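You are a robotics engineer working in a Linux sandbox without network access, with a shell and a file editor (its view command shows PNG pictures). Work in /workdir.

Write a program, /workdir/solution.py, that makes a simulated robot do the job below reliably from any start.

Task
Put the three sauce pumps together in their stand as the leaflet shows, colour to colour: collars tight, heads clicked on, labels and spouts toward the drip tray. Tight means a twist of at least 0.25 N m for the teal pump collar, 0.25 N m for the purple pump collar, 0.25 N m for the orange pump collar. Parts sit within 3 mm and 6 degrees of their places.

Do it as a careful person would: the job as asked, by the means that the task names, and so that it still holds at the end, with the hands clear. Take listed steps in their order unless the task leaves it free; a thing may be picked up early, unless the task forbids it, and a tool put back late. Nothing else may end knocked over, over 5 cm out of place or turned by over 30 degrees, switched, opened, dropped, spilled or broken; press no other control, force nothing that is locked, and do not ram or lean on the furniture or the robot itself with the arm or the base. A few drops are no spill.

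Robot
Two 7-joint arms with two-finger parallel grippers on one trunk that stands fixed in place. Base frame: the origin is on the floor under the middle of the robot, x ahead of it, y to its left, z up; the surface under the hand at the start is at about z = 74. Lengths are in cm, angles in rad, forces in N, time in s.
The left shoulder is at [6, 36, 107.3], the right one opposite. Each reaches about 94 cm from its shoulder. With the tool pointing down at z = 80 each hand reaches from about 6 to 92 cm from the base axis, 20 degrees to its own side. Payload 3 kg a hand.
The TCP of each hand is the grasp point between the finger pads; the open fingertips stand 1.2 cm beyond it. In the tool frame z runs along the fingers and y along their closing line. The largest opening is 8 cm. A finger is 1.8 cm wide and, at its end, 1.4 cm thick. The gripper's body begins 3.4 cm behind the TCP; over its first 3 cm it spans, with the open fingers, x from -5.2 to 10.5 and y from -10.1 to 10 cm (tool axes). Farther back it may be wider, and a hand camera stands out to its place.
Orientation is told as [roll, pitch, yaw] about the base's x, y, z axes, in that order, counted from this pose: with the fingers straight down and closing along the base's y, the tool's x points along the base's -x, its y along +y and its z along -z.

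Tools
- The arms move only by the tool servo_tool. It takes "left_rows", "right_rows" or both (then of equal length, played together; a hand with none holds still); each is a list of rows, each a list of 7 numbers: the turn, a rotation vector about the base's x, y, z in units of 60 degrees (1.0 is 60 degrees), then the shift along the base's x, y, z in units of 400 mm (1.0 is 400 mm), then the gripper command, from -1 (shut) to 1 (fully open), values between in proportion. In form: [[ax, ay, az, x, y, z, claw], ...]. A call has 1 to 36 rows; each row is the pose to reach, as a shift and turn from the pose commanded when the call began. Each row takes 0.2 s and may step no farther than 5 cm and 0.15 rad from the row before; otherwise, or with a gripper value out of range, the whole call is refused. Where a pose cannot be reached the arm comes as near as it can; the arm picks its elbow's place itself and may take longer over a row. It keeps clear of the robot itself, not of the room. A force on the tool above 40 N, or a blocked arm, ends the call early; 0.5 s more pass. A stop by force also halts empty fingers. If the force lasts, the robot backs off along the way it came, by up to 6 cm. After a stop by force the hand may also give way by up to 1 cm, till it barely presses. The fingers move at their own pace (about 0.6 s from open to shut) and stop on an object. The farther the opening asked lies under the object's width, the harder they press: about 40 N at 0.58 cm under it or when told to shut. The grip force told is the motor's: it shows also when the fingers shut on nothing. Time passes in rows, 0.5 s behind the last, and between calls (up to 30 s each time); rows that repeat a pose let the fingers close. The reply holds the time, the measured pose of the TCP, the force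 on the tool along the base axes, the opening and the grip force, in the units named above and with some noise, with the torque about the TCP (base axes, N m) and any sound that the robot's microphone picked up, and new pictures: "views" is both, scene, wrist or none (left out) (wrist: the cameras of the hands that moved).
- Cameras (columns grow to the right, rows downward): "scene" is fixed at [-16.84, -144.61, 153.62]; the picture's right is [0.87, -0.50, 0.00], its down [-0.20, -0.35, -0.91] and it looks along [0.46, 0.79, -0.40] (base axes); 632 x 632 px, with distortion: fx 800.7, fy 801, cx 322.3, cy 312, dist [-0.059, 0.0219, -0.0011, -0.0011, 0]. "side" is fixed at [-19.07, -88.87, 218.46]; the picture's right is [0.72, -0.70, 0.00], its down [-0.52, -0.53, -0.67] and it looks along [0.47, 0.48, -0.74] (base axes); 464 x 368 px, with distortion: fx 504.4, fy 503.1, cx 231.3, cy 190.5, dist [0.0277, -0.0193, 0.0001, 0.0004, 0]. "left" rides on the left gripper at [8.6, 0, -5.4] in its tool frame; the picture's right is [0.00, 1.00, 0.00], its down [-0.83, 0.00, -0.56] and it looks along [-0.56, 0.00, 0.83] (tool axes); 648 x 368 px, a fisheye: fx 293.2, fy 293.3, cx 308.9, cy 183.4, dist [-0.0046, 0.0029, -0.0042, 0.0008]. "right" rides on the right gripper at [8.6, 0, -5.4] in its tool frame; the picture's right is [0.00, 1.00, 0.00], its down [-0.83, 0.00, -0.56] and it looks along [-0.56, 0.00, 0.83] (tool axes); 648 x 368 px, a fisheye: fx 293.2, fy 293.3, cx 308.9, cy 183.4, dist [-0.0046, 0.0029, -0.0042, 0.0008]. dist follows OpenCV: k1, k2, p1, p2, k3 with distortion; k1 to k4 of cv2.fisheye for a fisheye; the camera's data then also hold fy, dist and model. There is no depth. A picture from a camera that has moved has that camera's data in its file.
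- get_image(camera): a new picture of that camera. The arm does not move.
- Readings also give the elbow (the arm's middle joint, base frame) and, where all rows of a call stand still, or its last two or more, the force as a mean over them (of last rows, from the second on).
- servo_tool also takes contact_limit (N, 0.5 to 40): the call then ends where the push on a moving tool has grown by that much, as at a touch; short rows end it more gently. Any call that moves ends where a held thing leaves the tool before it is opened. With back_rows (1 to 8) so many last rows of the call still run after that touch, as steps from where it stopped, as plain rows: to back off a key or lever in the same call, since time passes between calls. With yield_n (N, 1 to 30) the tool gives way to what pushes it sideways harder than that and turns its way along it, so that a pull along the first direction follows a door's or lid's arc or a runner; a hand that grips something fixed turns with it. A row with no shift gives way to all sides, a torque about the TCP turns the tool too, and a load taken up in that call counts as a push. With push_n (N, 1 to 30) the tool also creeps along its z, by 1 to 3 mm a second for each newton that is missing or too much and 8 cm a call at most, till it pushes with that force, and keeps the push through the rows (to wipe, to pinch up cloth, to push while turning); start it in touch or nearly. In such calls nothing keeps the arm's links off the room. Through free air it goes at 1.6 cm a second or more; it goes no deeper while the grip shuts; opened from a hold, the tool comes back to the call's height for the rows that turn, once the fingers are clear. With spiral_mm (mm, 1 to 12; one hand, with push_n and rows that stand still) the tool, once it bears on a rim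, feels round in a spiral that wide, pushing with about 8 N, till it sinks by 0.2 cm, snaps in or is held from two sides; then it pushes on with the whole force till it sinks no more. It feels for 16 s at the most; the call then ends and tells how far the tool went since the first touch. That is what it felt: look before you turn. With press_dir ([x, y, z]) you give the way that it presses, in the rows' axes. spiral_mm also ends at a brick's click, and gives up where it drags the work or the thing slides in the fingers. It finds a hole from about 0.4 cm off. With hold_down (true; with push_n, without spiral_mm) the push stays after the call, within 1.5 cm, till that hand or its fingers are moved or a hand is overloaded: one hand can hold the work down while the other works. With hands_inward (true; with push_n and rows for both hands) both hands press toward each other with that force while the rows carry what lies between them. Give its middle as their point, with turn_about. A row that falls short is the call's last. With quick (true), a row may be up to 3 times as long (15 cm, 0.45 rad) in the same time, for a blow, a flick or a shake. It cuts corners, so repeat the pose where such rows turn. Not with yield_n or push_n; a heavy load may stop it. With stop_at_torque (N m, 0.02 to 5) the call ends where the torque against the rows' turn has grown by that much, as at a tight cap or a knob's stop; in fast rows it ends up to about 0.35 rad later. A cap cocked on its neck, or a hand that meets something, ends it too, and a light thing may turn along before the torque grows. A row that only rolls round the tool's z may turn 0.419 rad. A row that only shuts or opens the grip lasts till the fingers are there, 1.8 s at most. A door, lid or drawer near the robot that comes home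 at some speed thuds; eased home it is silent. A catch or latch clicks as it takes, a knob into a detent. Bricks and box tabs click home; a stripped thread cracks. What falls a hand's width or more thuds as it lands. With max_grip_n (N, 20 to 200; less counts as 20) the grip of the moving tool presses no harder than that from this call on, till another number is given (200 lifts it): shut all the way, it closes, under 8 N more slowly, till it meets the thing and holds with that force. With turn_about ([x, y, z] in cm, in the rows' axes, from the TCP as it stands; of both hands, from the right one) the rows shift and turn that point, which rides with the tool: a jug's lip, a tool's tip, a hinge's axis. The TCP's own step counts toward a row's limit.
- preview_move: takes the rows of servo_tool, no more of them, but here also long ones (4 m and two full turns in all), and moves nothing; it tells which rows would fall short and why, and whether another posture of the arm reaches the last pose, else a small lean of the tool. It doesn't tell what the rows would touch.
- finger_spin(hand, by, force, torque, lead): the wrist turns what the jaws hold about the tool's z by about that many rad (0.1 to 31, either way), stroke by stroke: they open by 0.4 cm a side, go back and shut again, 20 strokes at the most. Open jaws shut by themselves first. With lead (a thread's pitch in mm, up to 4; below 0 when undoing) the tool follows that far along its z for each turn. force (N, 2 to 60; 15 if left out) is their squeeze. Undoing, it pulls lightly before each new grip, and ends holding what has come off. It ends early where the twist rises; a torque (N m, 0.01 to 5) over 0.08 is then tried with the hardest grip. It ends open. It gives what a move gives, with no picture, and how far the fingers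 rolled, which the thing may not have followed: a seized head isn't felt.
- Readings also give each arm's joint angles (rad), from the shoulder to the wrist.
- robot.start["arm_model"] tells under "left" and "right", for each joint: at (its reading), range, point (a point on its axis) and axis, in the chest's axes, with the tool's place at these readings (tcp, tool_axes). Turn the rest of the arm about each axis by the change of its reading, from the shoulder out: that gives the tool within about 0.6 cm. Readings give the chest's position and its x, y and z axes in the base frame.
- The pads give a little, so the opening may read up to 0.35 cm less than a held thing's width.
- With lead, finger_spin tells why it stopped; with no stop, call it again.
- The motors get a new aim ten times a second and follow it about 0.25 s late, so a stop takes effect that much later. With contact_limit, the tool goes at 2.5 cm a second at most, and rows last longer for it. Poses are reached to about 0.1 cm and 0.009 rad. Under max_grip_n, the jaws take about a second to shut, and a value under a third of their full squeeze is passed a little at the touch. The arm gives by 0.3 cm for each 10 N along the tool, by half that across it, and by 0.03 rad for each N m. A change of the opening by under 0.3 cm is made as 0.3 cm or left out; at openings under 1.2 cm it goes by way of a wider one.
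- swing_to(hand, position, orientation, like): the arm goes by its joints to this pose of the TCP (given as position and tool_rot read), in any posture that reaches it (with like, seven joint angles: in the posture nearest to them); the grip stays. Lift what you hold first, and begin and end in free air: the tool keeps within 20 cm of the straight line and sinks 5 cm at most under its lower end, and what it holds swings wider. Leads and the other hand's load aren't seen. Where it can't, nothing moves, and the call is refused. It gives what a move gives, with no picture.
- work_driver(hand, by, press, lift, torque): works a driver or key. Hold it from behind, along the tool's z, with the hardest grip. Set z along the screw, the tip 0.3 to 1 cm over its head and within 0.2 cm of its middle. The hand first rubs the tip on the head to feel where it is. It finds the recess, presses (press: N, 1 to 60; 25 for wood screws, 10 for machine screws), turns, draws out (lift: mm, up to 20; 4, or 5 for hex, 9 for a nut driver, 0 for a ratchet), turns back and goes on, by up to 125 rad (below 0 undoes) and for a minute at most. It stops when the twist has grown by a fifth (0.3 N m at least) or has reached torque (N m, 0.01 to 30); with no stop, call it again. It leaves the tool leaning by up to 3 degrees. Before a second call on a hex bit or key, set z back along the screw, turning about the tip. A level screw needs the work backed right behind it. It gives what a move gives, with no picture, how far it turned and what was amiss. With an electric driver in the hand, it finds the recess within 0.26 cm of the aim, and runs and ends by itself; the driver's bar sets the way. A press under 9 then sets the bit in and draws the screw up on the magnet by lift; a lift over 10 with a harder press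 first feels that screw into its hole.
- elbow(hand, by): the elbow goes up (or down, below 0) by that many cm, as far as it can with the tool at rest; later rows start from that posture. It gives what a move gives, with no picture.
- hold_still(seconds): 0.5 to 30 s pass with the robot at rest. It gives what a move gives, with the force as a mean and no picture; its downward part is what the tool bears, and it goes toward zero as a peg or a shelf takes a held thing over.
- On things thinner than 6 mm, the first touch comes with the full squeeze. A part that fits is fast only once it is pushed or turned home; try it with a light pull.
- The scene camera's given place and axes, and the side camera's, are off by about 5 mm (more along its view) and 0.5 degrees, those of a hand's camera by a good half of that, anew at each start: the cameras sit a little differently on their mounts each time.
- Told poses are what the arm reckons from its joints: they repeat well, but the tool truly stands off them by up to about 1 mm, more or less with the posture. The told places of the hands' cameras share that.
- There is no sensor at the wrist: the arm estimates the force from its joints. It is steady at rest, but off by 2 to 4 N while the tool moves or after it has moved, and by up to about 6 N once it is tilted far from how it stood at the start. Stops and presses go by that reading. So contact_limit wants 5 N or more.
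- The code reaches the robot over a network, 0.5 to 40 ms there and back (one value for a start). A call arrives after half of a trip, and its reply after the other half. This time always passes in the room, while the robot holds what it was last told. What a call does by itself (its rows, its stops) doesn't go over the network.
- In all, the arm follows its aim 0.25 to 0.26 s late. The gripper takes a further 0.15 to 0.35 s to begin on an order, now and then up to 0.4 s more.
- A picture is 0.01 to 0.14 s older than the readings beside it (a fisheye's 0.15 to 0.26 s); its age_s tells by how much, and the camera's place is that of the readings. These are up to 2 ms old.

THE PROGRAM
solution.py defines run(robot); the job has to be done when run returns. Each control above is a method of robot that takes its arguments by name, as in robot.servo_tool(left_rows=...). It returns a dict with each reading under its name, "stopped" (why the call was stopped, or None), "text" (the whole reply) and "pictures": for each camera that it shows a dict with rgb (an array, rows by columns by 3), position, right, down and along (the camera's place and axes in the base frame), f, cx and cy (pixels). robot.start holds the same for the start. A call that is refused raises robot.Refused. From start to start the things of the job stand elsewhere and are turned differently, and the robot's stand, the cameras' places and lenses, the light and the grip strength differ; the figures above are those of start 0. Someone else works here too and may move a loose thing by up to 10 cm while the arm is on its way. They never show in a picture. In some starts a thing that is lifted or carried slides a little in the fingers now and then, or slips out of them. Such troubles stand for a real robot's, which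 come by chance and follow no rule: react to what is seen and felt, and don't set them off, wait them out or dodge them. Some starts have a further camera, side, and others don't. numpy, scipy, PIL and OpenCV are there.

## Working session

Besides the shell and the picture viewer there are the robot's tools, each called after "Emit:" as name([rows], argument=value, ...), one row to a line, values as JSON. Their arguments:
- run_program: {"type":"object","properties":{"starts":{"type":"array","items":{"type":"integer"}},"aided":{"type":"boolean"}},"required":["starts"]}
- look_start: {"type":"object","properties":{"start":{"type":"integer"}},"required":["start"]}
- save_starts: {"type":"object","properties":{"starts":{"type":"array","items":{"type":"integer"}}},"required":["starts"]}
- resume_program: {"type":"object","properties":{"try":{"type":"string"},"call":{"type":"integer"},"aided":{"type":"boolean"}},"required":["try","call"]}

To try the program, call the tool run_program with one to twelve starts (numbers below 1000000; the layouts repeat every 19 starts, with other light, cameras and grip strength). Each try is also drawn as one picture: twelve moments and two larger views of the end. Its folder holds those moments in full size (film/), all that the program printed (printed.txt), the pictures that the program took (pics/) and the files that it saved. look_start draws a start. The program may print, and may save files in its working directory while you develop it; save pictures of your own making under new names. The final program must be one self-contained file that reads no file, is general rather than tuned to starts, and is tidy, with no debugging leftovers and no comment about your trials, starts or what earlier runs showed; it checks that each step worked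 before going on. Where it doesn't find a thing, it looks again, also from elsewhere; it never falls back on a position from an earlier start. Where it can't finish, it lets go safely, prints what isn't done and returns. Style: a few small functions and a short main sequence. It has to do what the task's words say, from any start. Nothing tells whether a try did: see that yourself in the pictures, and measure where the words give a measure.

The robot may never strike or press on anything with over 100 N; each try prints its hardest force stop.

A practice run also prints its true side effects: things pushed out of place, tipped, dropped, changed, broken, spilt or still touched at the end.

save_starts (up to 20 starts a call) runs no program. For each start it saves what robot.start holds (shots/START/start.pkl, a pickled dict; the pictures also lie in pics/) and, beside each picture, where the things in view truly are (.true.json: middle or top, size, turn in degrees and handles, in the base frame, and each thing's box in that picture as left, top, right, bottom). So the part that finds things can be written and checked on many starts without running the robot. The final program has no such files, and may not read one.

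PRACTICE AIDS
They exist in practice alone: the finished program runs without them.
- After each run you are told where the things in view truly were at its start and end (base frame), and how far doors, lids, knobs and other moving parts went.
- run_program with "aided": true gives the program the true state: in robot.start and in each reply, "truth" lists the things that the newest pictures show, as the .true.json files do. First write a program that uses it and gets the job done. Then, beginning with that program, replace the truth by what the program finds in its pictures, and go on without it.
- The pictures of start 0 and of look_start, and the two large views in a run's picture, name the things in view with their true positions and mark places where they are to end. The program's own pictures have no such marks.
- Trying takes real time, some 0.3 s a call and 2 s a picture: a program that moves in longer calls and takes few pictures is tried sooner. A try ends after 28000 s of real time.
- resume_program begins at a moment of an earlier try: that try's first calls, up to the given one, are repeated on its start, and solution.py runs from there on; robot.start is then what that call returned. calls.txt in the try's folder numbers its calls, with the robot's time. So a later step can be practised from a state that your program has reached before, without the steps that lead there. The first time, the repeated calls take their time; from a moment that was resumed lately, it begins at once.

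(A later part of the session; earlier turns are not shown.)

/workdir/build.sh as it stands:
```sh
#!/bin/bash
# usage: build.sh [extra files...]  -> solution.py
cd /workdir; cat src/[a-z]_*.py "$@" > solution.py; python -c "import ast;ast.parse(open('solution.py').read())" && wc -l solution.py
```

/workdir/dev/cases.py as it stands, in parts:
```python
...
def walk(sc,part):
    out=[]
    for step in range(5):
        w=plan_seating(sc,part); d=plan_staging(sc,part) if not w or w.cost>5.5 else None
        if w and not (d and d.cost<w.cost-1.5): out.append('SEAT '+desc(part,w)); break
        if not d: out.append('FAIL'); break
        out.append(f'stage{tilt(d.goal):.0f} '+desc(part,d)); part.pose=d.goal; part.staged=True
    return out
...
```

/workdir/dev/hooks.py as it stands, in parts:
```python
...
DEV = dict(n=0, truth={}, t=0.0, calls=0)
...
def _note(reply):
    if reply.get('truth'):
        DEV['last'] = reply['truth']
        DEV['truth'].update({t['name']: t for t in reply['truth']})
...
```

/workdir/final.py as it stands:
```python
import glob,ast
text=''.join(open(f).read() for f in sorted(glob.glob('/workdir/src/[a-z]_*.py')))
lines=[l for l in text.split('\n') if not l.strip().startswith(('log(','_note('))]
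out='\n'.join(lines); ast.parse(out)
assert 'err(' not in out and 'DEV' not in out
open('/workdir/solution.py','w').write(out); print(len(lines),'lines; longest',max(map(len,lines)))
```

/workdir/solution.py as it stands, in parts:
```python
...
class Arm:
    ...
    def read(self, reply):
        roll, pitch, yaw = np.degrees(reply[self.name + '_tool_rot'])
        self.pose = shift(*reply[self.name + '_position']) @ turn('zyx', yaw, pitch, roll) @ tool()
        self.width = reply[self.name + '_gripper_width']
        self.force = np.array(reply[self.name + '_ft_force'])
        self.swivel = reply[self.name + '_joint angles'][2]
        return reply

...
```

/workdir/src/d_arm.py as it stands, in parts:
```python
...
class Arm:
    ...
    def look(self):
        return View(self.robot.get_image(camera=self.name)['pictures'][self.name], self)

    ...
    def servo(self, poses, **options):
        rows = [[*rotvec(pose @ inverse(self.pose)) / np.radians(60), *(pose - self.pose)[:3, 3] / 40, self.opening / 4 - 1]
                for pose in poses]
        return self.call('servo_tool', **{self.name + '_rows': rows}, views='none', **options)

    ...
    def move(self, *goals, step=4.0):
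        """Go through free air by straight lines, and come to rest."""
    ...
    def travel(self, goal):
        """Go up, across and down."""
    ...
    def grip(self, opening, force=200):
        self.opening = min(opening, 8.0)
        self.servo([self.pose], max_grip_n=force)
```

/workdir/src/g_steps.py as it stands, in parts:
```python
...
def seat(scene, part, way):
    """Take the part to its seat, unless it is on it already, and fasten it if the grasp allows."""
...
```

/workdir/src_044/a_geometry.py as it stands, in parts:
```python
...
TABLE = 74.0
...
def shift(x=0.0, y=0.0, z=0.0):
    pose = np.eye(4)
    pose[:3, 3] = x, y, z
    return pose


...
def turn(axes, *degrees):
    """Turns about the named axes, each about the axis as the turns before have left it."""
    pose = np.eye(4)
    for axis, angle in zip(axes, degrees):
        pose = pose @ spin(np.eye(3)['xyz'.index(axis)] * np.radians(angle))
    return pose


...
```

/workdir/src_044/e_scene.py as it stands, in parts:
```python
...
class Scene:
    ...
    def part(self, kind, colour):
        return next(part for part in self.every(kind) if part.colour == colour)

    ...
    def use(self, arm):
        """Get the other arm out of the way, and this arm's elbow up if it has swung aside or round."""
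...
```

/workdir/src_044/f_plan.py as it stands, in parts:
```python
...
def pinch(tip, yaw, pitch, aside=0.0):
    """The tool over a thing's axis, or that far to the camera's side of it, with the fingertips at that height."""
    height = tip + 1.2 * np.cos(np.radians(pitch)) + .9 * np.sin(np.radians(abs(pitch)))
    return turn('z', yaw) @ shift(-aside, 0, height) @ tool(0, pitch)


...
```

```bash
cd /workdir && cat > tmp/tight2.py <<'E'

def run(robot):
    _note(robot.start)
    scene = Scene(robot)
    scene.stand.pose = scene.leaflet.pose = shift(67, 6, TABLE)
    for arm in scene.arms:
        arm.opening = max(arm.width, 1); arm.stand = scene.stand.pose
    arm = scene.use(scene.right)
    def rel(colour):
        arm.look(); T = DEV['truth']
        return f"{T[colour + ' pump collar']['yaw'] - T[colour + ' tasting bottle']['yaw']:.0f}"
    for colour, yaw in (('orange', 0), ('purple', 0), ('teal', 0)):
        goal = scene.seat(scene.part('collar', colour), arm.stand) @ pinch(1.0, yaw, 0)
        arm.opening = 5.9
        arm.travel(shift(z=6) @ goal); arm.move(goal, step=1)
        out = [rel(colour)]
        arm.grip(0)
        for k in range(24):
            m = arm.servo([arm.pose @ turn('z', -1)] * 2)['right_moment'][2]
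            out.append(f"{m:.2f}" + (f"[{rel(colour)}]" if k % 3 == 2 else ''))
        print(colour, 'undo', ' '.join(out), DEV['reply']['right_grip_force'])
        arm.grip(5.2)
        arm.move(shift(z=7) @ arm.pose)
E
./build.sh dev/hooks.py tmp/tight2.py
```

```text
1590 solution.py
```

Emit:
resume_program(try="041_start187", call=406, aided=true)

```text
start 187: the program crashed; ended at 945 s after 80 calls; force stops 0; side effects: none; picture: runs/045_start187/film.png
truly, at the start (base frame, cm): teal tasting bottle middle [80.5, 37.5, 80.6], turned 160.0 degrees; teal pump tube middle [77.4, -29.2, 82.8], turned 88.0 degrees; purple tasting bottle middle [70.7, 37.2, 80.6], turned 91.0 degrees; purple pump tube middle [78.0, -13.6, 82.8], turned 88.0 degrees; orange tasting bottle middle [73.1, 47.2, 80.6], turned 12.0 degrees; orange pump tube middle [77.7, -21.4, 82.8], turned 88.0 degrees; steel drip tray middle [53.8, 32.3, 76.0], turned -107.0 degrees; teal pump collar middle [66.6, -22.2, 76.2], turned -97.0 degrees; teal pump head middle [62.3, -11.5, 76.5], turned -91.0 degrees; purple pump collar middle [69.8, -34.3, 75.8], turned 104.0 degrees; purple pump head middle [58.8, -20.7, 76.5], turned -92.0 degrees; orange pump collar middle [70.4, -11.4, 76.2], turned -44.0 degrees; orange pump head middle [62.5, -31.3, 76.5], turned -40.0 degrees; grey parts board middle [67.2, -21.0, 79.6], turned -92.0 degrees; pump stand middle [67.0, 6.0, 75.5], turned -90.0 degrees; grey bottle board middle [67.9, 36.1, 74.6], turned -87.0 degrees
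truly, at the end (base frame, cm): teal tasting bottle middle [70.1, 14.4, 80.4], turned -90.0 degrees; teal pump tube middle [70.1, 14.4, 83.4], turned 116.0 degrees; purple tasting bottle middle [70.1, 6.0, 80.4], turned -88.0 degrees; purple pump tube middle [70.0, 6.1, 83.4], turned 103.0 degrees; orange tasting bottle middle [70.1, -2.5, 80.4], turned -88.0 degrees; orange pump tube middle [70.1, -2.5, 83.4], turned 101.0 degrees; steel drip tray middle [63.4, 6.1, 75.8], turned -90.0 degrees; teal pump collar middle [70.1, 14.4, 85.4], turned 98.0 degrees; teal pump head middle [62.3, -11.5, 76.5], turned -91.0 degrees; purple pump collar middle [70.1, 6.0, 85.4], turned -105.0 degrees; purple pump head middle [58.8, -20.7, 76.5], turned -92.0 degrees; orange pump collar middle [70.1, -2.5, 85.4], turned 83.0 degrees; orange pump head middle [62.5, -31.3, 76.5], turned -40.0 degrees; pump stand middle [67.0, 6.0, 75.5], turned -90.0 degrees; pump leaflet middle [94.3, 6.0, 87.3], turned -90.0 degrees; grey bottle board middle [67.9, 36.1, 74.6], turned -87.0 degrees
orange undo 164 0.10 0.05 -0.24[164] -0.31 -0.38 -0.34[165] -0.34 -0.33 -0.37[166] -0.33 -0.29 -0.32[167] -0.29 -0.29 -0.26[168] -0.28 -0.26 -0.24[169] -0.21 -0.25 -0.30[170] -0.27 -0.25 -0.20[171] 26.1
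purple undo -32 -0.08 -0.04 -0.17[-32] -0.08 -0.07 -0.04[-32] -0.01 -0.15 -0.28[-32] -0.33 -0.35 -0.38[-30] -0.30 -0.31 -0.26[-27] -0.24 -0.14 -0.16[-24] -0.16 -0.11 -0.07[-20] -0.05 -0.03 0.02[-17] 25.1
Traceback (most recent call last):
  File "solution.py", line 1582, in run
    arm.travel(shift(z=6) @ goal); arm.move(goal, step=1)
    ~~~~~~~~~~^^^^^^^^^^^^^^^^^^^
  File "solution.py", line 774, in travel
    self.move(*across, goal)
    ~~~~~~~~~^^^^^^^^^^^^^^^
  File "solution.py", line 742, in move
    stopped = self.follow(poses[1:] + poses[-1:] * 2)
  File "solution.py", line 734, in follow
    raise Trouble(f'the {self.name} arm fell short')
<run_path>.Trouble: the right arm fell short
```

```bash
cd /workdir && cat runs/0[234]*/log.txt | grep " spin " | sed 's/.* spin //; s/\[.*//' | sort | uniq -c; for d in runs/041_*; do echo $d $(grep " twist \[" $d/log.txt | awk '{print $NF}'); done; grep -h "fingers rolled" runs/041*/log.txt | sed 's/.*fingers rolled/rolled/' | cut -c1-120 | sort | head -40; uptime
```

```text
     31  
      1 the grip shut on nothing 
    171 the twist at the wrist rose to the torque asked for 
runs/041_start183 42.0 0.43 41.6
runs/041_start184 34.1 34.4 33.8
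runs/041_start185 -0.01 0.46 0.13 32.3
runs/041_start186 0.43 0.32 0.38
runs/041_start187 0.4 0.29 0.28
runs/041_start188 45.0 45.1
runs/041_start189 41.6 41.2 40.6
runs/041_start196 36.5 36.9 36.7
runs/041_start199 37.7 38.3 38.4
rolled: 0.035', 'strokes: 2', 'stopped: the twist at the wrist rose to the torque asked for']
rolled: 0.401', 'strokes: 2', 'stopped: the twist at the wrist rose to the torque asked for']
rolled: 13.771', 'strokes: 7']
rolled: 15.795', 'strokes: 8', 'stopped: the twist at the wrist rose to the torque asked for']
rolled: 15.795', 'strokes: 9', 'stopped: the twist at the wrist rose to the torque asked for']
rolled: 15.97', 'strokes: 8', 'stopped: the twist at the wrist rose to the torque asked for']
rolled: 16.057', 'strokes: 8', 'stopped: the twist at the wrist rose to the torque asked for']
rolled: 16.092', 'strokes: 8', 'stopped: the twist at the wrist rose to the torque asked for']
rolled: 16.179', 'strokes: 8', 'stopped: the twist at the wrist rose to the torque asked for']
rolled: 16.179', 'strokes: 8', 'stopped: the twist at the wrist rose to the torque asked for']
rolled: 16.232', 'strokes: 8', 'stopped: the twist at the wrist rose to the torque asked for']
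rolled: 16.232', 'strokes: 8', 'stopped: the twist at the wrist rose to the torque asked for']
rolled: 16.266', 'strokes: 8', 'stopped: the twist at the wrist rose to the torque asked for']
rolled: 16.319', 'strokes: 8', 'stopped: the twist at the wrist rose to the torque asked for']
rolled: 16.336', 'strokes: 8', 'stopped: the twist at the wrist rose to the torque asked for']
rolled: 16.336', 'strokes: 8', 'stopped: the twist at the wrist rose to the torque asked for']
rolled: 16.406', 'strokes: 8', 'stopped: the twist at the wrist rose to the torque asked for']
rolled: 16.424', 'strokes: 8', 'stopped: the twist at the wrist rose to the torque asked for']
rolled: 16.685', 'strokes: 8', 'stopped: the twist at the wrist rose to the torque asked for']
rolled: 16.773', 'strokes: 8', 'stopped: the twist at the wrist rose to the torque asked for']
rolled: 16.79', 'strokes: 8', 'stopped: the twist at the wrist rose to the torque asked for']
rolled: 16.965', 'strokes: 8', 'stopped: the twist at the wrist rose to the torque asked for']
rolled: 17.017', 'strokes: 8', 'stopped: the twist at the wrist rose to the torque asked for']
rolled: 17.087', 'strokes: 8', 'stopped: the twist at the wrist rose to the torque asked for']
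rolled: 17.209', 'strokes: 8', 'stopped: the twist at the wrist rose to the torque asked for']
rolled: 17.61', 'strokes: 8', 'stopped: the twist at the wrist rose to the torque asked for']
rolled: 18.151', 'strokes: 7']
rolled: 18.151', 'strokes: 7']
rolled: 18.867', 'strokes: 8']
rolled: 2.513', 'strokes: 4', 'stopped: the twist at the wrist rose to the torque asked for']
rolled: 6.859', 'strokes: 7', 'stopped: the twist at the wrist rose to the torque asked for']
 11:26:45 up 19:08,  0 users,  load average: 0.06, 0.02, 0.00
```

```bash
cd /workdir && rm -rf src_044 && cp -r src src_046 && python final.py && python - <<'E'
import ast,collections
src=open('/workdir/solution.py').read(); tree=ast.parse(src)
names=collections.Counter(n.id for n in ast.walk(tree) if isinstance(n,ast.Name) and isinstance(n.ctx,ast.Load))
attrs=collections.Counter(n.attr for n in ast.walk(tree) if isinstance(n,ast.Attribute) and isinstance(n.ctx,ast.Load))
for n in ast.walk(tree):
    if isinstance(n,(ast.FunctionDef,ast.ClassDef)) and not names[n.name] and not attrs[n.name]: print('unused',n.name)
    if isinstance(n,ast.Name) and isinstance(n.ctx,ast.Store) and not names[n.id]: print('unused var',n.id,n.lineno)
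    if isinstance(n,ast.Attribute) and isinstance(n.ctx,ast.Store) and not attrs[n.attr]: print('unused attr',n.attr,n.lineno)
E
cp solution.py final_046.py
```

```text
1488 lines; longest 129
unused run
unused __init__
unused __init__
unused __str__
unused __init__
unused __init__
unused __init__
unused __init__
unused __init__
unused var _ 1430
unused var _ 404
unused var _ 404
unused var _ 1299
unused var _ 246
unused var _ 677
unused var _ 691
unused var _ 691
unused var _ 949
unused var _ 1482
unused var _ 567
unused var _ 789
unused var _ 568
unused var _ 590
```

Emit:
run_program(starts=[200,201,202,203,204,205,206,207,208,209,210,211])

```text
start 200: the program ran to its end; ended at 923 s after 377 calls; force stops 0; side effects: none; picture: runs/046_start200/film.png
truly, at the start (base frame, cm): teal tasting bottle middle [80.5, 42.2, 80.6], turned -102.0 degrees; teal pump tube middle [83.0, -36.9, 82.8], turned 92.0 degrees; purple tasting bottle middle [79.4, 25.1, 80.6], turned 2.0 degrees; purple pump tube middle [82.5, -21.3, 82.8], turned 92.0 degrees; orange tasting bottle middle [71.3, 40.8, 80.6], turned -170.0 degrees; orange pump tube middle [82.8, -29.1, 82.8], turned 92.0 degrees; steel drip tray middle [63.7, 35.6, 76.0], turned -83.0 degrees; teal pump collar middle [74.8, -31.2, 76.2], turned -59.0 degrees; teal pump head middle [67.3, -21.7, 76.5], turned -147.0 degrees; purple pump collar middle [72.3, -38.2, 76.2], turned 100.0 degrees; purple pump head middle [63.9, -29.7, 76.5], turned -88.0 degrees; orange pump collar middle [74.2, -16.3, 75.8], turned 134.0 degrees; orange pump head middle [64.2, -37.5, 76.5], turned -88.0 degrees; grey parts board middle [72.3, -29.4, 79.6], turned -88.0 degrees; pump stand middle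 [72.0, 1.0, 75.5], turned -90.0 degrees; grey bottle board middle [72.6, 31.9, 74.6], turned -87.0 degrees
truly, at the end (base frame, cm): teal tasting bottle middle [75.1, 9.6, 80.4], turned -90.0 degrees; teal pump tube middle [75.0, 9.6, 83.4], turned 114.0 degrees; purple tasting bottle middle [75.1, 1.1, 80.4], turned -90.0 degrees; purple pump tube middle [75.1, 1.2, 83.4], turned 117.0 degrees; orange tasting bottle middle [75.0, -7.4, 80.4], turned -90.0 degrees; orange pump tube middle [75.0, -7.5, 83.4], turned 94.0 degrees; steel drip tray middle [68.3, 1.0, 75.8], turned -90.0 degrees; teal pump collar middle [75.1, 9.6, 85.4], turned 118.0 degrees; teal pump head middle [72.7, 9.6, 89.8], turned -89.0 degrees; purple pump collar middle [75.1, 1.1, 85.4], turned -55.0 degrees; purple pump head middle [72.8, 1.1, 89.9], turned -89.0 degrees; orange pump collar middle [75.0, -7.4, 85.4], turned -121.0 degrees; orange pump head middle [72.6, -7.5, 89.9], turned -89.0 degrees; grey bottle board middle [72.6, 31.9, 74.6], turned -87.0 degrees; grey parts board middle [72.3, -29.4, 79.6], turned -88.0 degrees
All three pumps stand assembled.

start 201: the program ran to its end; ended at 963 s after 399 calls; force stops 0; side effects: none; picture: runs/046_start201/film.png
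truly, at the start (base frame, cm): teal tasting bottle middle [75.8, 27.0, 80.6], turned -92.0 degrees; teal pump tube middle [82.8, -41.8, 82.8], turned 90.0 degrees; purple tasting bottle middle [66.9, 14.6, 80.6], turned -22.0 degrees; purple pump tube middle [82.8, -26.2, 82.8], turned 90.0 degrees; orange tasting bottle middle [85.9, 25.0, 80.6], turned 84.0 degrees; orange pump tube middle [82.8, -34.0, 82.8], turned 90.0 degrees; steel drip tray middle [58.0, 25.7, 76.0], turned 88.0 degrees; teal pump collar middle [74.8, -34.0, 76.2], turned 90.0 degrees; teal pump head middle [65.2, -25.9, 76.5], turned -73.0 degrees; purple pump collar middle [72.0, -42.5, 76.2], turned 31.0 degrees; purple pump head middle [63.9, -34.0, 76.5], turned -90.0 degrees; orange pump collar middle [73.8, -25.9, 76.2], turned 169.0 degrees; orange pump head middle [64.0, -41.8, 76.5], turned -90.0 degrees; grey parts board middle [72.3, -34.0, 79.6], turned -90.0 degrees; grey bottle board middle [72.3, 26.0, 74.6], turned -90.0 degrees; pump stand middle [72.0, -4.0, 75.5], turned -90.0 degrees
truly, at the end (base frame, cm): teal tasting bottle middle [75.2, 4.6, 80.4], turned -91.0 degrees; teal pump tube middle [75.2, 4.6, 83.4], turned 125.0 degrees; purple tasting bottle middle [75.2, -3.9, 80.4], turned -90.0 degrees; purple pump tube middle [75.1, -4.0, 83.4], turned 133.0 degrees; orange tasting bottle middle [75.1, -12.4, 80.4], turned -90.0 degrees; orange pump tube middle [75.1, -12.5, 83.4], turned 102.0 degrees; steel drip tray middle [68.4, -4.0, 75.8], turned 90.0 degrees; teal pump collar middle [75.2, 4.6, 85.4], turned -66.0 degrees; teal pump head middle [72.8, 4.6, 89.9], turned -90.0 degrees; purple pump collar middle [75.2, -3.9, 85.4], turned -135.0 degrees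; purple pump head middle [72.8, -4.0, 89.9], turned -89.0 degrees; orange pump collar middle [75.1, -12.4, 85.4], turned -10.0 degrees; orange pump head middle [72.8, -12.5, 89.9], turned -89.0 degrees; grey parts board middle [72.3, -34.0, 79.6], turned -90.0 degrees
All three pumps stand assembled.

start 202: the program ran to its end; ended at 924 s after 401 calls; force stops 0; side effects: none; picture: runs/046_start202/film.png
truly, at the start (base frame, cm): teal tasting bottle middle [74.5, 41.7, 80.6], turned 78.0 degrees; teal pump tube middle [77.8, -36.8, 82.8], turned 90.0 degrees; purple tasting bottle middle [76.8, 30.3, 80.6], turned -52.0 degrees; purple pump tube middle [77.8, -21.2, 82.8], turned 90.0 degrees; orange tasting bottle middle [64.3, 41.4, 80.6], turned -170.0 degrees; orange pump tube middle [77.8, -29.0, 82.8], turned 90.0 degrees; steel drip tray middle [53.6, 30.3, 76.0], turned -6.0 degrees; teal pump collar middle [72.7, -27.8, 76.2], turned -177.0 degrees; teal pump head middle [58.9, -21.2, 76.5], turned -90.0 degrees; purple pump collar middle [68.3, -41.7, 75.9], turned 159.0 degrees; purple pump head middle [59.1, -29.3, 76.5], turned 167.0 degrees; orange pump collar middle [63.1, -15.9, 75.8], turned -99.0 degrees; orange pump head middle [58.9, -36.8, 76.5], turned -90.0 degrees; grey parts board middle [67.3, -29.0, 79.6], turned -90.0 degrees; grey bottle board middle [68.0, 31.2, 74.6], turned -91.0 degrees; pump stand middle [67.0, 1.0, 75.5], turned -90.0 degrees
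truly, at the end (base frame, cm): teal tasting bottle middle [70.2, 9.6, 80.4], turned -90.0 degrees; teal pump tube middle [70.1, 9.6, 83.4], turned 120.0 degrees; purple tasting bottle middle [70.1, 1.1, 80.4], turned -91.0 degrees; purple pump tube middle [70.2, 1.0, 83.4], turned 99.0 degrees; orange tasting bottle middle [70.2, -7.4, 80.4], turned -90.0 degrees; orange pump tube middle [70.1, -7.5, 83.4], turned 103.0 degrees; steel drip tray middle [63.4, 0.9, 75.8], turned -90.0 degrees; teal pump collar middle [70.2, 9.6, 85.4], turned 40.0 degrees; teal pump head middle [67.8, 9.5, 89.9], turned -89.0 degrees; purple pump collar middle [70.1, 1.1, 85.4], turned -90.0 degrees; purple pump head middle [67.8, 1.1, 89.9], turned -90.0 degrees; orange pump collar middle [70.2, -7.4, 85.4], turned 24.0 degrees; orange pump head middle [67.7, -7.5, 89.9], turned -89.0 degrees; grey bottle board middle [68.0, 31.2, 74.6], turned -91.0 degrees; grey parts board middle [67.3, -29.0, 79.6], turned -90.0 degrees
All three pumps stand assembled.

start 203: the program ran to its end; ended at 1096 s after 456 calls; force stops 0; side effects: none; picture: runs/046_start203/film.png
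truly, at the start (base frame, cm): teal tasting bottle middle [79.4, 33.4, 80.6], turned 58.0 degrees; teal pump tube middle [77.8, -36.8, 82.8], turned 90.0 degrees; purple tasting bottle middle [67.9, 18.3, 80.6], turned -87.0 degrees; purple pump tube middle [77.8, -21.2, 82.8], turned 90.0 degrees; orange tasting bottle middle [70.8, 35.7, 80.6], turned 58.0 degrees; orange pump tube middle [77.8, -29.0, 82.8], turned 90.0 degrees; steel drip tray middle [52.9, 33.2, 76.0], turned 63.0 degrees; teal pump collar middle [71.6, -29.9, 76.2], turned 23.0 degrees; teal pump head middle [58.9, -21.2, 76.5], turned -90.0 degrees; purple pump collar middle [72.2, -37.3, 76.2], turned 134.0 degrees; purple pump head middle [58.9, -29.0, 76.5], turned -90.0 degrees; orange pump collar middle [67.5, -16.0, 75.8], turned -169.0 degrees; orange pump head middle [61.2, -36.9, 76.5], turned -62.0 degrees; grey parts board middle [67.3, -29.0, 79.6], turned -90.0 degrees; grey bottle board middle [67.2, 30.0, 74.6], turned -88.0 degrees; pump stand middle [67.0, 1.0, 75.5], turned -90.0 degrees
truly, at the end (base frame, cm): teal tasting bottle middle [69.9, 9.4, 80.4], turned -92.0 degrees; teal pump tube middle [70.0, 9.4, 83.4], turned 112.0 degrees; purple tasting bottle middle [69.8, 0.9, 80.4], turned -92.0 degrees; purple pump tube middle [69.8, 0.9, 83.4], turned 120.0 degrees; orange tasting bottle middle [69.6, -7.7, 80.4], turned -91.0 degrees; orange pump tube middle [69.6, -7.6, 83.4], turned 129.0 degrees; steel drip tray middle [63.3, 1.0, 75.8], turned 89.0 degrees; teal pump collar middle [69.9, 9.4, 85.4], turned -146.0 degrees; teal pump head middle [67.6, 9.4, 89.9], turned -90.0 degrees; purple pump collar middle [69.8, 0.9, 85.4], turned -48.0 degrees;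 purple pump head middle [67.5, 0.9, 89.9], turned -91.0 degrees; orange pump collar middle [69.6, -7.7, 85.4], turned -55.0 degrees; orange pump head middle [67.2, -7.6, 89.9], turned -91.0 degrees; grey bottle board middle [67.2, 30.0, 74.6], turned -88.0 degrees; grey parts board middle [67.3, -29.0, 79.6], turned -90.0 degrees
the purple tube slipped out of the fingers
All three pumps stand assembled.

start 204: the program ran to its end; ended at 877 s after 375 calls; force stops 0; side effects: none; picture: runs/046_start204/film.png
truly, at the start (base frame, cm): teal tasting bottle middle [69.2, 28.6, 80.6], turned -105.0 degrees; teal pump tube middle [77.8, -46.8, 82.8], turned 90.0 degrees; purple tasting bottle middle [79.1, 12.0, 80.6], turned -122.0 degrees; purple pump tube middle [77.8, -31.2, 82.8], turned 90.0 degrees; orange tasting bottle middle [80.9, 29.7, 80.6], turned -96.0 degrees; orange pump tube middle [77.8, -39.0, 82.8], turned 90.0 degrees; steel drip tray middle [53.8, 18.9, 76.0], turned -146.0 degrees; teal pump collar middle [71.9, -39.7, 76.2], turned -80.0 degrees; teal pump head middle [58.9, -31.2, 76.5], turned -90.0 degrees; purple pump collar middle [66.8, -50.1, 76.2], turned -161.0 degrees; purple pump head middle [59.5, -39.9, 76.5], turned -134.0 degrees; orange pump collar middle [67.2, -28.6, 76.2], turned -34.0 degrees; orange pump head middle [59.0, -46.8, 76.5], turned -90.0 degrees; grey parts board middle [67.3, -39.0, 79.6], turned -90.0 degrees; pump stand middle [67.0, -9.0, 75.5], turned -90.0 degrees; green staff t-shirt middle [93.5, -46.3, 78.6], its own corners (two of the hem, then the upper outer ends) [[83.6, -42.1, 74.2], [86.8, -43.9, 74.1], [83.8, -50.3, 77.1], [83.9, -48.9, 74.4]], the middle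 of its top edge [99.3, -48.5, 81.8], 12% lying open
truly, at the end (base frame, cm): teal tasting bottle middle [70.2, -0.5, 80.4], turned -90.0 degrees; teal pump tube middle [70.1, -0.5, 83.4], turned 109.0 degrees; purple tasting bottle middle [70.2, -8.9, 80.4], turned -90.0 degrees; purple pump tube middle [70.2, -9.0, 83.4], turned 99.0 degrees; orange tasting bottle middle [70.1, -17.5, 80.4], turned -90.0 degrees; orange pump tube middle [70.1, -17.5, 83.4], turned 169.0 degrees; steel drip tray middle [63.5, -8.9, 75.8], turned -90.0 degrees; teal pump collar middle [70.2, -0.5, 85.4], turned 121.0 degrees; teal pump head middle [67.8, -0.5, 89.9], turned -90.0 degrees; purple pump collar middle [70.2, -8.9, 85.4], turned 30.0 degrees; purple pump head middle [67.9, -9.0, 89.9], turned -90.0 degrees; orange pump collar middle [70.1, -17.5, 85.4], turned 118.0 degrees; orange pump head middle [67.8, -17.5, 89.9], turned -90.0 degrees; grey parts board middle [67.3, -39.0, 79.6], turned -90.0 degrees
All three pumps stand assembled.

start 205: the program ran to its end; ended at 966 s after 432 calls; force stops 0; side effects: none; picture: runs/046_start205/film.png
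truly, at the start (base frame, cm): teal tasting bottle middle [68.8, 37.4, 80.6], turned 120.0 degrees; teal pump tube middle [77.8, -31.8, 82.8], turned 90.0 degrees; purple tasting bottle middle [76.5, 27.5, 80.6], turned -162.0 degrees; purple pump tube middle [77.8, -16.2, 82.8], turned 90.0 degrees; orange tasting bottle middle [71.1, 46.9, 80.6], turned -135.0 degrees; orange pump tube middle [77.8, -24.0, 82.8], turned 90.0 degrees; steel drip tray middle [54.8, 37.5, 76.0], turned 103.0 degrees; teal pump collar middle [65.7, -22.2, 76.2], turned -65.0 degrees; teal pump head middle [60.7, -13.2, 76.5], turned -84.0 degrees; purple pump collar middle [69.8, -31.8, 76.2], turned 90.0 degrees; purple pump head middle [59.6, -20.3, 76.5], turned -176.0 degrees; orange pump collar middle [69.2, -13.0, 76.2], turned -99.0 degrees; orange pump head middle [61.6, -37.3, 76.5], turned -33.0 degrees; grey bottle board middle [67.3, 36.0, 74.6], turned -90.0 degrees; grey parts board middle [67.3, -24.0, 79.6], turned -90.0 degrees; pump stand middle [67.0, 6.0, 75.5], turned -90.0 degrees
truly, at the end (base frame, cm): teal tasting bottle middle [70.2, 14.6, 80.4], turned -90.0 degrees; teal pump tube middle [70.1, 14.5, 83.4], turned 126.0 degrees; purple tasting bottle middle [70.2, 6.1, 80.4], turned -90.0 degrees; purple pump tube middle [70.2, 6.0, 83.4], turned 93.0 degrees; orange tasting bottle middle [70.2, -2.4, 80.4], turned -90.0 degrees; orange pump tube middle [70.1, -2.4, 83.4], turned 128.0 degrees; steel drip tray middle [63.3, 5.9, 75.8], turned 90.0 degrees; teal pump collar middle [70.2, 14.6, 85.4], turned 110.0 degrees; teal pump head middle [67.8, 14.5, 89.9], turned -89.0 degrees; purple pump collar middle [70.2, 6.1, 85.4], turned -49.0 degrees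; purple pump head middle [67.9, 6.0, 89.9], turned -90.0 degrees; orange pump collar middle [70.2, -2.4, 85.4], turned 157.0 degrees; orange pump head middle [67.7, -2.5, 89.9], turned -88.0 degrees; grey bottle board middle [67.3, 36.0, 74.6], turned -90.0 degrees; grey parts board middle [67.3, -24.0, 79.6], turned -90.0 degrees
All three pumps stand assembled.

start 206: the program ran to its end; ended at 1099 s after 493 calls; force stops 0; side effects: none; picture: runs/046_start206/film.png
truly, at the start (base frame, cm): teal tasting bottle middle [80.5, 37.5, 80.6], turned 160.0 degrees; teal pump tube middle [77.4, -29.2, 82.8], turned 88.0 degrees; purple tasting bottle middle [70.7, 37.1, 80.6], turned 91.0 degrees; purple pump tube middle [77.9, -13.6, 82.8], turned 88.0 degrees; orange tasting bottle middle [73.1, 47.2, 80.6], turned 12.0 degrees; orange pump tube middle [77.7, -21.4, 82.8], turned 88.0 degrees; steel drip tray middle [53.8, 32.3, 76.0], turned -107.0 degrees; teal pump collar middle [66.6, -22.2, 76.2], turned -97.0 degrees; teal pump head middle [62.3, -11.6, 76.5], turned -92.0 degrees; purple pump collar middle [69.8, -34.3, 75.8], turned 104.0 degrees; purple pump head middle [58.8, -20.7, 76.5], turned -92.0 degrees; orange pump collar middle [70.4, -11.4, 76.2], turned -44.0 degrees; orange pump head middle [62.5, -31.3, 76.5], turned -40.0 degrees; grey parts board middle [67.2, -21.0, 79.6], turned -92.0 degrees; pump stand middle [67.0, 6.0, 75.5], turned -90.0 degrees; grey bottle board middle [68.0, 36.1, 74.6], turned -87.0 degrees
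truly, at the end (base frame, cm): teal tasting bottle middle [70.2, 14.5, 80.4], turned -90.0 degrees; teal pump tube middle [70.1, 14.5, 83.4], turned 116.0 degrees; purple tasting bottle middle [70.1, 6.1, 80.4], turned -90.0 degrees; purple pump tube middle [70.0, 6.1, 83.4], turned 102.0 degrees; orange tasting bottle middle [70.1, -2.5, 80.4], turned -90.0 degrees; orange pump tube middle [70.1, -2.5, 83.4], turned 136.0 degrees; steel drip tray middle [63.4, 5.9, 75.8], turned -91.0 degrees; teal pump collar middle [70.2, 14.5, 85.4], turned 98.0 degrees; teal pump head middle [67.8, 14.5, 89.9], turned -89.0 degrees; purple pump collar middle [70.1, 6.1, 85.4], turned -119.0 degrees; purple pump head middle [67.7, 6.1, 89.9], turned -89.0 degrees; orange pump collar middle [70.1, -2.5, 85.4], turned 153.0 degrees; orange pump head middle [67.8, -2.5, 89.9], turned -89.0 degrees; grey bottle board middle [68.0, 36.1, 74.6], turned -87.0 degrees
the orange collar is not where it was
All three pumps stand assembled.

start 207: the program ran to its end; ended at 975 s after 454 calls; force stops 0; side effects: none; picture: runs/046_start207/film.png
truly, at the start (base frame, cm): teal tasting bottle middle [79.6, 42.0, 80.6], turned -123.0 degrees; teal pump tube middle [77.8, -31.8, 82.8], turned 90.0 degrees; purple tasting bottle middle [69.0, 31.5, 80.6], turned -142.0 degrees; purple pump tube middle [77.8, -16.2, 82.8], turned 90.0 degrees; orange tasting bottle middle [81.2, 32.8, 80.6], turned -114.0 degrees; orange pump tube middle [77.8, -24.0, 82.8], turned 90.0 degrees; steel drip tray middle [61.1, 39.1, 76.0], turned 82.0 degrees; teal pump collar middle [69.1, -22.6, 76.2], turned 44.0 degrees; teal pump head middle [58.9, -16.2, 76.5],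 turned -90.0 degrees; purple pump collar middle [67.8, -31.7, 76.2], turned 8.0 degrees; purple pump head middle [58.9, -24.0, 76.5], turned -90.0 degrees; orange pump collar middle [71.3, -13.5, 76.2], turned 87.0 degrees; orange pump head middle [58.9, -31.8, 76.5], turned -90.0 degrees; grey parts board middle [67.3, -24.0, 79.6], turned -90.0 degrees; grey bottle board middle [67.0, 36.4, 74.6], turned -93.0 degrees; pump stand middle [67.0, 6.0, 75.5], turned -90.0 degrees
truly, at the end (base frame, cm): teal tasting bottle middle [70.0, 14.5, 80.4], turned -90.0 degrees; teal pump tube middle [70.1, 14.5, 83.4], turned 116.0 degrees; purple tasting bottle middle [70.2, 6.1, 80.4], turned -90.0 degrees; purple pump tube middle [70.1, 6.1, 83.4], turned 81.0 degrees; orange tasting bottle middle [70.1, -2.4, 80.4], turned -91.0 degrees; orange pump tube middle [70.2, -2.4, 83.4], turned 84.0 degrees; steel drip tray middle [63.5, 6.0, 75.8], turned 90.0 degrees; teal pump collar middle [70.0, 14.5, 85.4], turned -128.0 degrees; teal pump head middle [67.7, 14.5, 90.0], turned -90.0 degrees; purple pump collar middle [70.2, 6.1, 85.4], turned -145.0 degrees; purple pump head middle [67.8, 6.1, 89.9], turned -89.0 degrees; orange pump collar middle [70.1, -2.4, 85.4], turned -23.0 degrees; orange pump head middle [67.8, -2.5, 89.9], turned -89.0 degrees; grey bottle board middle [67.0, 36.4, 74.6], turned -93.0 degrees; grey parts board middle [67.3, -24.0, 79.6], turned -90.0 degrees
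All three pumps stand assembled.

start 208: the program ran to its end; ended at 900 s after 407 calls; force stops 0; side effects: none; picture: runs/046_start208/film.png
truly, at the start (base frame, cm): teal tasting bottle middle [79.4, 33.3, 80.6], turned 146.0 degrees; teal pump tube middle [77.8, -31.8, 82.8], turned 90.0 degrees; purple tasting bottle middle [65.1, 26.2, 80.6], turned -117.0 degrees; purple pump tube middle [77.8, -16.2, 82.8], turned 90.0 degrees; orange tasting bottle middle [79.3, 42.6, 80.6], turned 177.0 degrees; orange pump tube middle [77.8, -24.0, 82.8], turned 90.0 degrees; steel drip tray middle [57.4, 38.6, 76.0], turned 86.0 degrees; teal pump collar middle [69.8, -24.0, 76.2], turned 90.0 degrees; teal pump head middle [58.9, -16.2, 76.5], turned -90.0 degrees; purple pump collar middle [69.8, -31.8, 76.2], turned 90.0 degrees; purple pump head middle [58.9, -24.0, 76.5], turned -90.0 degrees; orange pump collar middle [68.5, -14.6, 76.2], turned 162.0 degrees; orange pump head middle [58.9, -31.8, 76.5], turned -90.0 degrees; grey parts board middle [67.3, -24.0, 79.6], turned -90.0 degrees; pump stand middle [67.0, 6.0, 75.5], turned -90.0 degrees; grey bottle board middle [68.0, 34.8, 74.6], turned -91.0 degrees
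truly, at the end (base frame, cm): teal tasting bottle middle [70.1, 14.5, 80.4], turned -90.0 degrees; teal pump tube middle [70.2, 14.4, 83.4], turned 113.0 degrees; purple tasting bottle middle [70.1, 6.1, 80.4], turned -90.0 degrees; purple pump tube middle [70.2, 6.1, 83.4], turned 107.0 degrees; orange tasting bottle middle [70.1, -2.4, 80.4], turned -91.0 degrees; orange pump tube middle [70.1, -2.5, 83.4], turned 107.0 degrees; steel drip tray middle [63.3, 6.0, 75.8], turned 90.0 degrees; teal pump collar middle [70.1, 14.5, 85.4], turned -74.0 degrees; teal pump head middle [67.8, 14.4, 89.9], turned -91.0 degrees; purple pump collar middle [70.1, 6.1, 85.4], turned -67.0 degrees; purple pump head middle [67.8, 6.2, 89.9], turned -90.0 degrees; orange pump collar middle [70.1, -2.4, 85.4], turned -13.0 degrees; orange pump head middle [67.7, -2.4, 89.9], turned -90.0 degrees; grey bottle board middle [68.0, 34.8, 74.6], turned -91.0 degrees; grey parts board middle [67.3, -24.0, 79.6], turned -90.0 degrees
All three pumps stand assembled.

start 209: the program ran to its end; ended at 948 s after 421 calls; force stops 0; side effects: none; picture: runs/046_start209/film.png
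truly, at the start (base frame, cm): teal tasting bottle middle [81.6, 28.6, 80.6], turned 94.0 degrees; teal pump tube middle [77.8, -46.8, 82.8], turned 90.0 degrees; purple tasting bottle middle [79.7, 10.5, 80.6], turned 163.0 degrees; purple pump tube middle [77.8, -31.2, 82.8], turned 90.0 degrees; orange tasting bottle middle [67.3, 24.1, 80.6], turned 100.0 degrees; orange pump tube middle [77.8, -39.0, 82.8], turned 90.0 degrees; steel drip tray middle [56.4, 25.3, 76.0], turned 111.0 degrees; teal pump collar middle [69.8, -39.0, 76.2], turned 90.0 degrees; teal pump head middle [58.9, -31.2, 76.5], turned -90.0 degrees; purple pump collar middle [67.7, -47.4, 76.2], turned 146.0 degrees; purple pump head middle [56.8, -37.5, 76.5], turned -132.0 degrees; orange pump collar middle [70.7, -32.5, 76.2], turned 126.0 degrees; orange pump head middle [59.0, -46.8, 76.5], turned -90.0 degrees; grey parts board middle [67.3, -39.0, 79.6], turned -90.0 degrees; grey bottle board middle [68.1, 20.5, 74.6], turned -89.0 degrees; pump stand middle [67.0, -9.0, 75.5], turned -90.0 degrees
truly, at the end (base frame, cm): teal tasting bottle middle [70.1, -0.5, 80.4], turned -90.0 degrees; teal pump tube middle [70.2, -0.5, 83.4], turned 111.0 degrees; purple tasting bottle middle [70.1, -9.0, 80.4], turned -91.0 degrees; purple pump tube middle [70.2, -8.9, 83.4], turned 109.0 degrees; orange tasting bottle middle [70.1, -17.5, 80.4], turned -90.0 degrees; orange pump tube middle [70.1, -17.5, 83.4], turned 100.0 degrees; steel drip tray middle [63.5, -9.0, 75.8], turned 90.0 degrees; teal pump collar middle [70.1, -0.5, 85.4], turned -71.0 degrees; teal pump head middle [67.8, -0.5, 89.9], turned -90.0 degrees; purple pump collar middle [70.1, -9.0, 85.4], turned -25.0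 degrees; purple pump head middle [67.8, -9.0, 89.9], turned -89.0 degrees; orange pump collar middle [70.1, -17.5, 85.4], turned -37.0 degrees; orange pump head middle [67.7, -17.5, 89.9], turned -89.0 degrees; grey parts board middle [67.3, -39.0, 79.6], turned -90.0 degrees
the purple head is not where it was
All three pumps stand assembled.

start 210: the program ran to its end; ended at 999 s after 385 calls; force stops 0; side effects: none; picture: runs/046_start210/film.png
truly, at the start (base frame, cm): teal tasting bottle middle [79.6, 43.9, 80.6], turned -117.0 degrees; teal pump tube middle [77.8, -31.8, 82.8], turned 90.0 degrees; purple tasting bottle middle [77.0, 35.9, 80.6], turned -90.0 degrees; purple pump tube middle [77.8, -16.2, 82.8], turned 90.0 degrees; orange tasting bottle middle [67.5, 43.7, 80.6], turned 67.0 degrees; orange pump tube middle [77.8, -24.0, 82.8], turned 90.0 degrees; steel drip tray middle [53.4, 29.5, 76.0], turned -5.0 degrees; teal pump collar middle [69.8, -24.0, 76.2], turned 90.0 degrees; teal pump head middle [58.9, -16.2, 76.5], turned -90.0 degrees; purple pump collar middle [71.1, -32.3, 76.2], turned 126.0 degrees; purple pump head middle [60.9, -21.8, 76.5], turned 64.0 degrees; orange pump collar middle [72.3, -11.2, 75.9], turned 166.0 degrees; orange pump head middle [58.9, -31.8, 76.5], turned -90.0 degrees; pump stand middle [67.0, 6.0, 75.5], turned -90.0 degrees; grey bottle board middle [67.6, 33.6, 74.6], turned -88.0 degrees; grey parts board middle [67.3, -24.0, 79.6], turned -90.0 degrees
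truly, at the end (base frame, cm): teal tasting bottle middle [70.1, 14.5, 80.4], turned -90.0 degrees; teal pump tube middle [70.1, 14.4, 83.4], turned 124.0 degrees; purple tasting bottle middle [70.1, 6.0, 80.4], turned -90.0 degrees; purple pump tube middle [70.1, 6.0, 83.4], turned 98.0 degrees; orange tasting bottle middle [70.1, -2.4, 80.4], turned -91.0 degrees; orange pump tube middle [70.1, -2.5, 83.4], turned 93.0 degrees; steel drip tray middle [63.3, 5.9, 75.8], turned -90.0 degrees; teal pump collar middle [70.1, 14.5, 85.4], turned -75.0 degrees; teal pump head middle [67.7, 14.4, 89.9], turned -90.0 degrees; purple pump collar middle [70.1, 6.0, 85.4], turned -69.0 degrees; purple pump head middle [67.7, 6.1, 89.9], turned -90.0 degrees; orange pump collar middle [70.1, -2.4, 85.4], turned -94.0 degrees; orange pump head middle [67.7, -2.5, 89.9], turned -90.0 degrees; grey bottle board middle [67.6, 33.6, 74.6], turned -88.0 degrees; grey parts board middle [67.3, -24.0, 79.6], turned -90.0 degrees
All three pumps stand assembled.

start 211: the program ran to its end; ended at 1045 s after 443 calls; force stops 0; side effects: none; picture: runs/046_start211/film.png
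truly, at the start (base frame, cm): teal tasting bottle middle [79.6, 29.6, 80.6], turned 101.0 degrees; teal pump tube middle [77.8, -31.8, 82.8], turned 90.0 degrees; purple tasting bottle middle [69.6, 34.5, 80.6], turned -154.0 degrees; purple pump tube middle [77.8, -16.2, 82.8], turned 90.0 degrees; orange tasting bottle middle [80.0, 38.6, 80.6], turned -169.0 degrees; orange pump tube middle [77.8, -24.0, 82.8], turned 90.0 degrees; steel drip tray middle [52.2, 35.5, 75.9], turned -63.0 degrees; teal pump collar middle [71.9, -23.8, 76.2], turned 67.0 degrees; teal pump head middle [62.4, -16.1, 76.5], turned 26.0 degrees; purple pump collar middle [69.8, -31.8, 76.2], turned 90.0 degrees; purple pump head middle [61.6, -23.4, 76.5], turned 82.0 degrees; orange pump collar middle [68.7, -11.0, 75.8], turned -80.0 degrees; orange pump head middle [61.5, -32.0, 76.5], turned 11.0 degrees; grey bottle board middle [67.3, 36.0, 74.6], turned -90.0 degrees; pump stand middle [67.0, 6.0, 75.5], turned -90.0 degrees; grey parts board middle [67.3, -24.0, 79.6], turned -90.0 degrees
truly, at the end (base frame, cm): teal tasting bottle middle [70.1, 14.6, 80.4], turned -90.0 degrees; teal pump tube middle [70.1, 14.5, 83.4], turned 115.0 degrees; purple tasting bottle middle [70.1, 6.1, 80.4], turned -90.0 degrees; purple pump tube middle [70.1, 6.1, 83.4], turned 102.0 degrees; orange tasting bottle middle [70.1, -2.4, 80.4], turned -90.0 degrees; orange pump tube middle [70.1, -2.5, 83.4], turned 108.0 degrees; steel drip tray middle [63.3, 5.9, 75.8], turned -90.0 degrees; teal pump collar middle [70.1, 14.6, 85.4], turned -88.0 degrees; teal pump head middle [67.7, 14.5, 89.9], turned -89.0 degrees; purple pump collar middle [70.1, 6.1, 85.4], turned -78.0 degrees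; purple pump head middle [67.7, 6.1, 89.8], turned -90.0 degrees; orange pump collar middle [70.1, -2.4, 85.4], turned 26.0 degrees; orange pump head middle [67.8, -2.5, 89.9], turned -90.0 degrees; grey bottle board middle [67.3, 36.0, 74.6], turned -90.0 degrees; grey parts board middle [67.3, -24.0, 79.6], turned -90.0 degrees
the teal bottle slipped out of the fingers
the fingers missed the purple head
All three pumps stand assembled.
```

View /workdir/runs/046_start203/film.png

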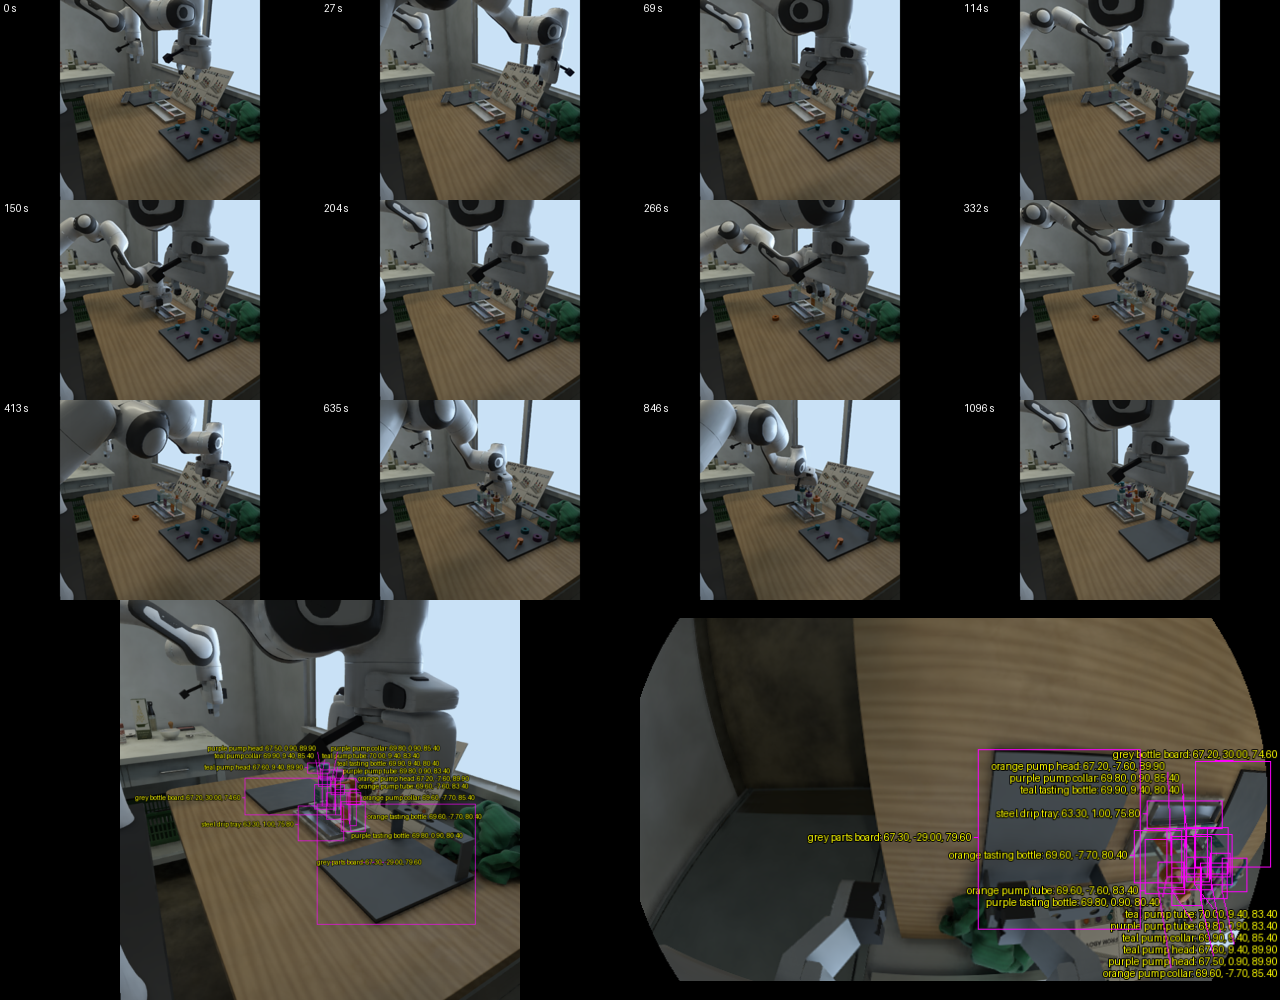

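View /workdir/runs/046_start211/film.png

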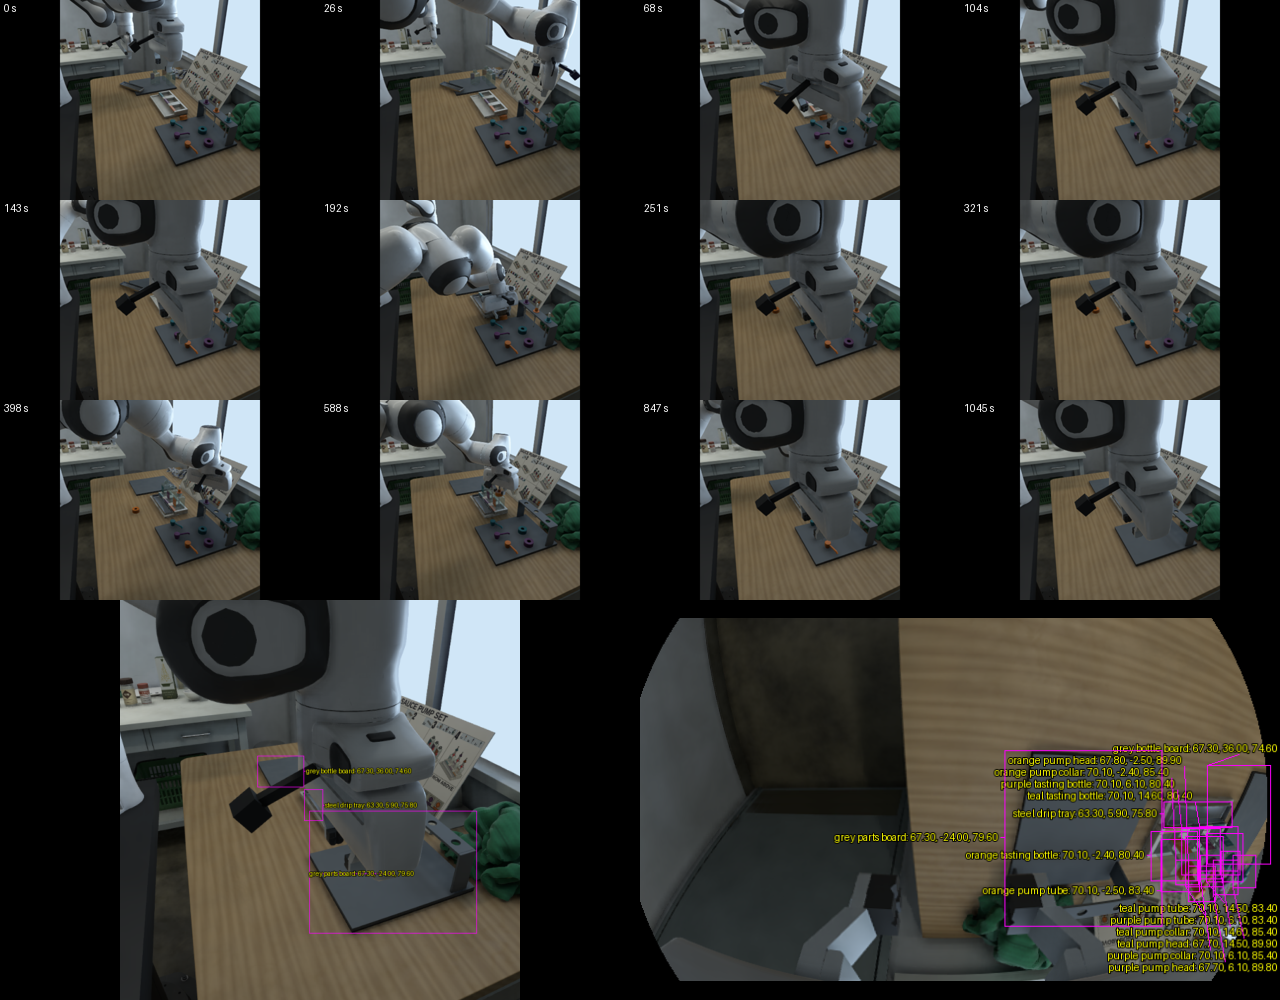

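```bash
cd /workdir && ls runs/046_start203 runs/046_start203/film; ls runs/046_start203/pics | tail -8; ls runs/046_start203/pics | wc -l
```

```text
runs/046_start203:
calls.txt
film
film.png
pics
printed.txt
solution.py

runs/046_start203/film:
00_0s.png
01_27s.png
02_69s.png
03_114s.png
04_150s.png
05_204s.png
06_266s.png
07_332s.png
08_413s.png
09_635s.png
10_846s.png
11_1096s.png
493_right.json
493_right.png
496_left.json
496_left.png
498_left.json
498_left.png
501_left.json
501_left.png
216
```

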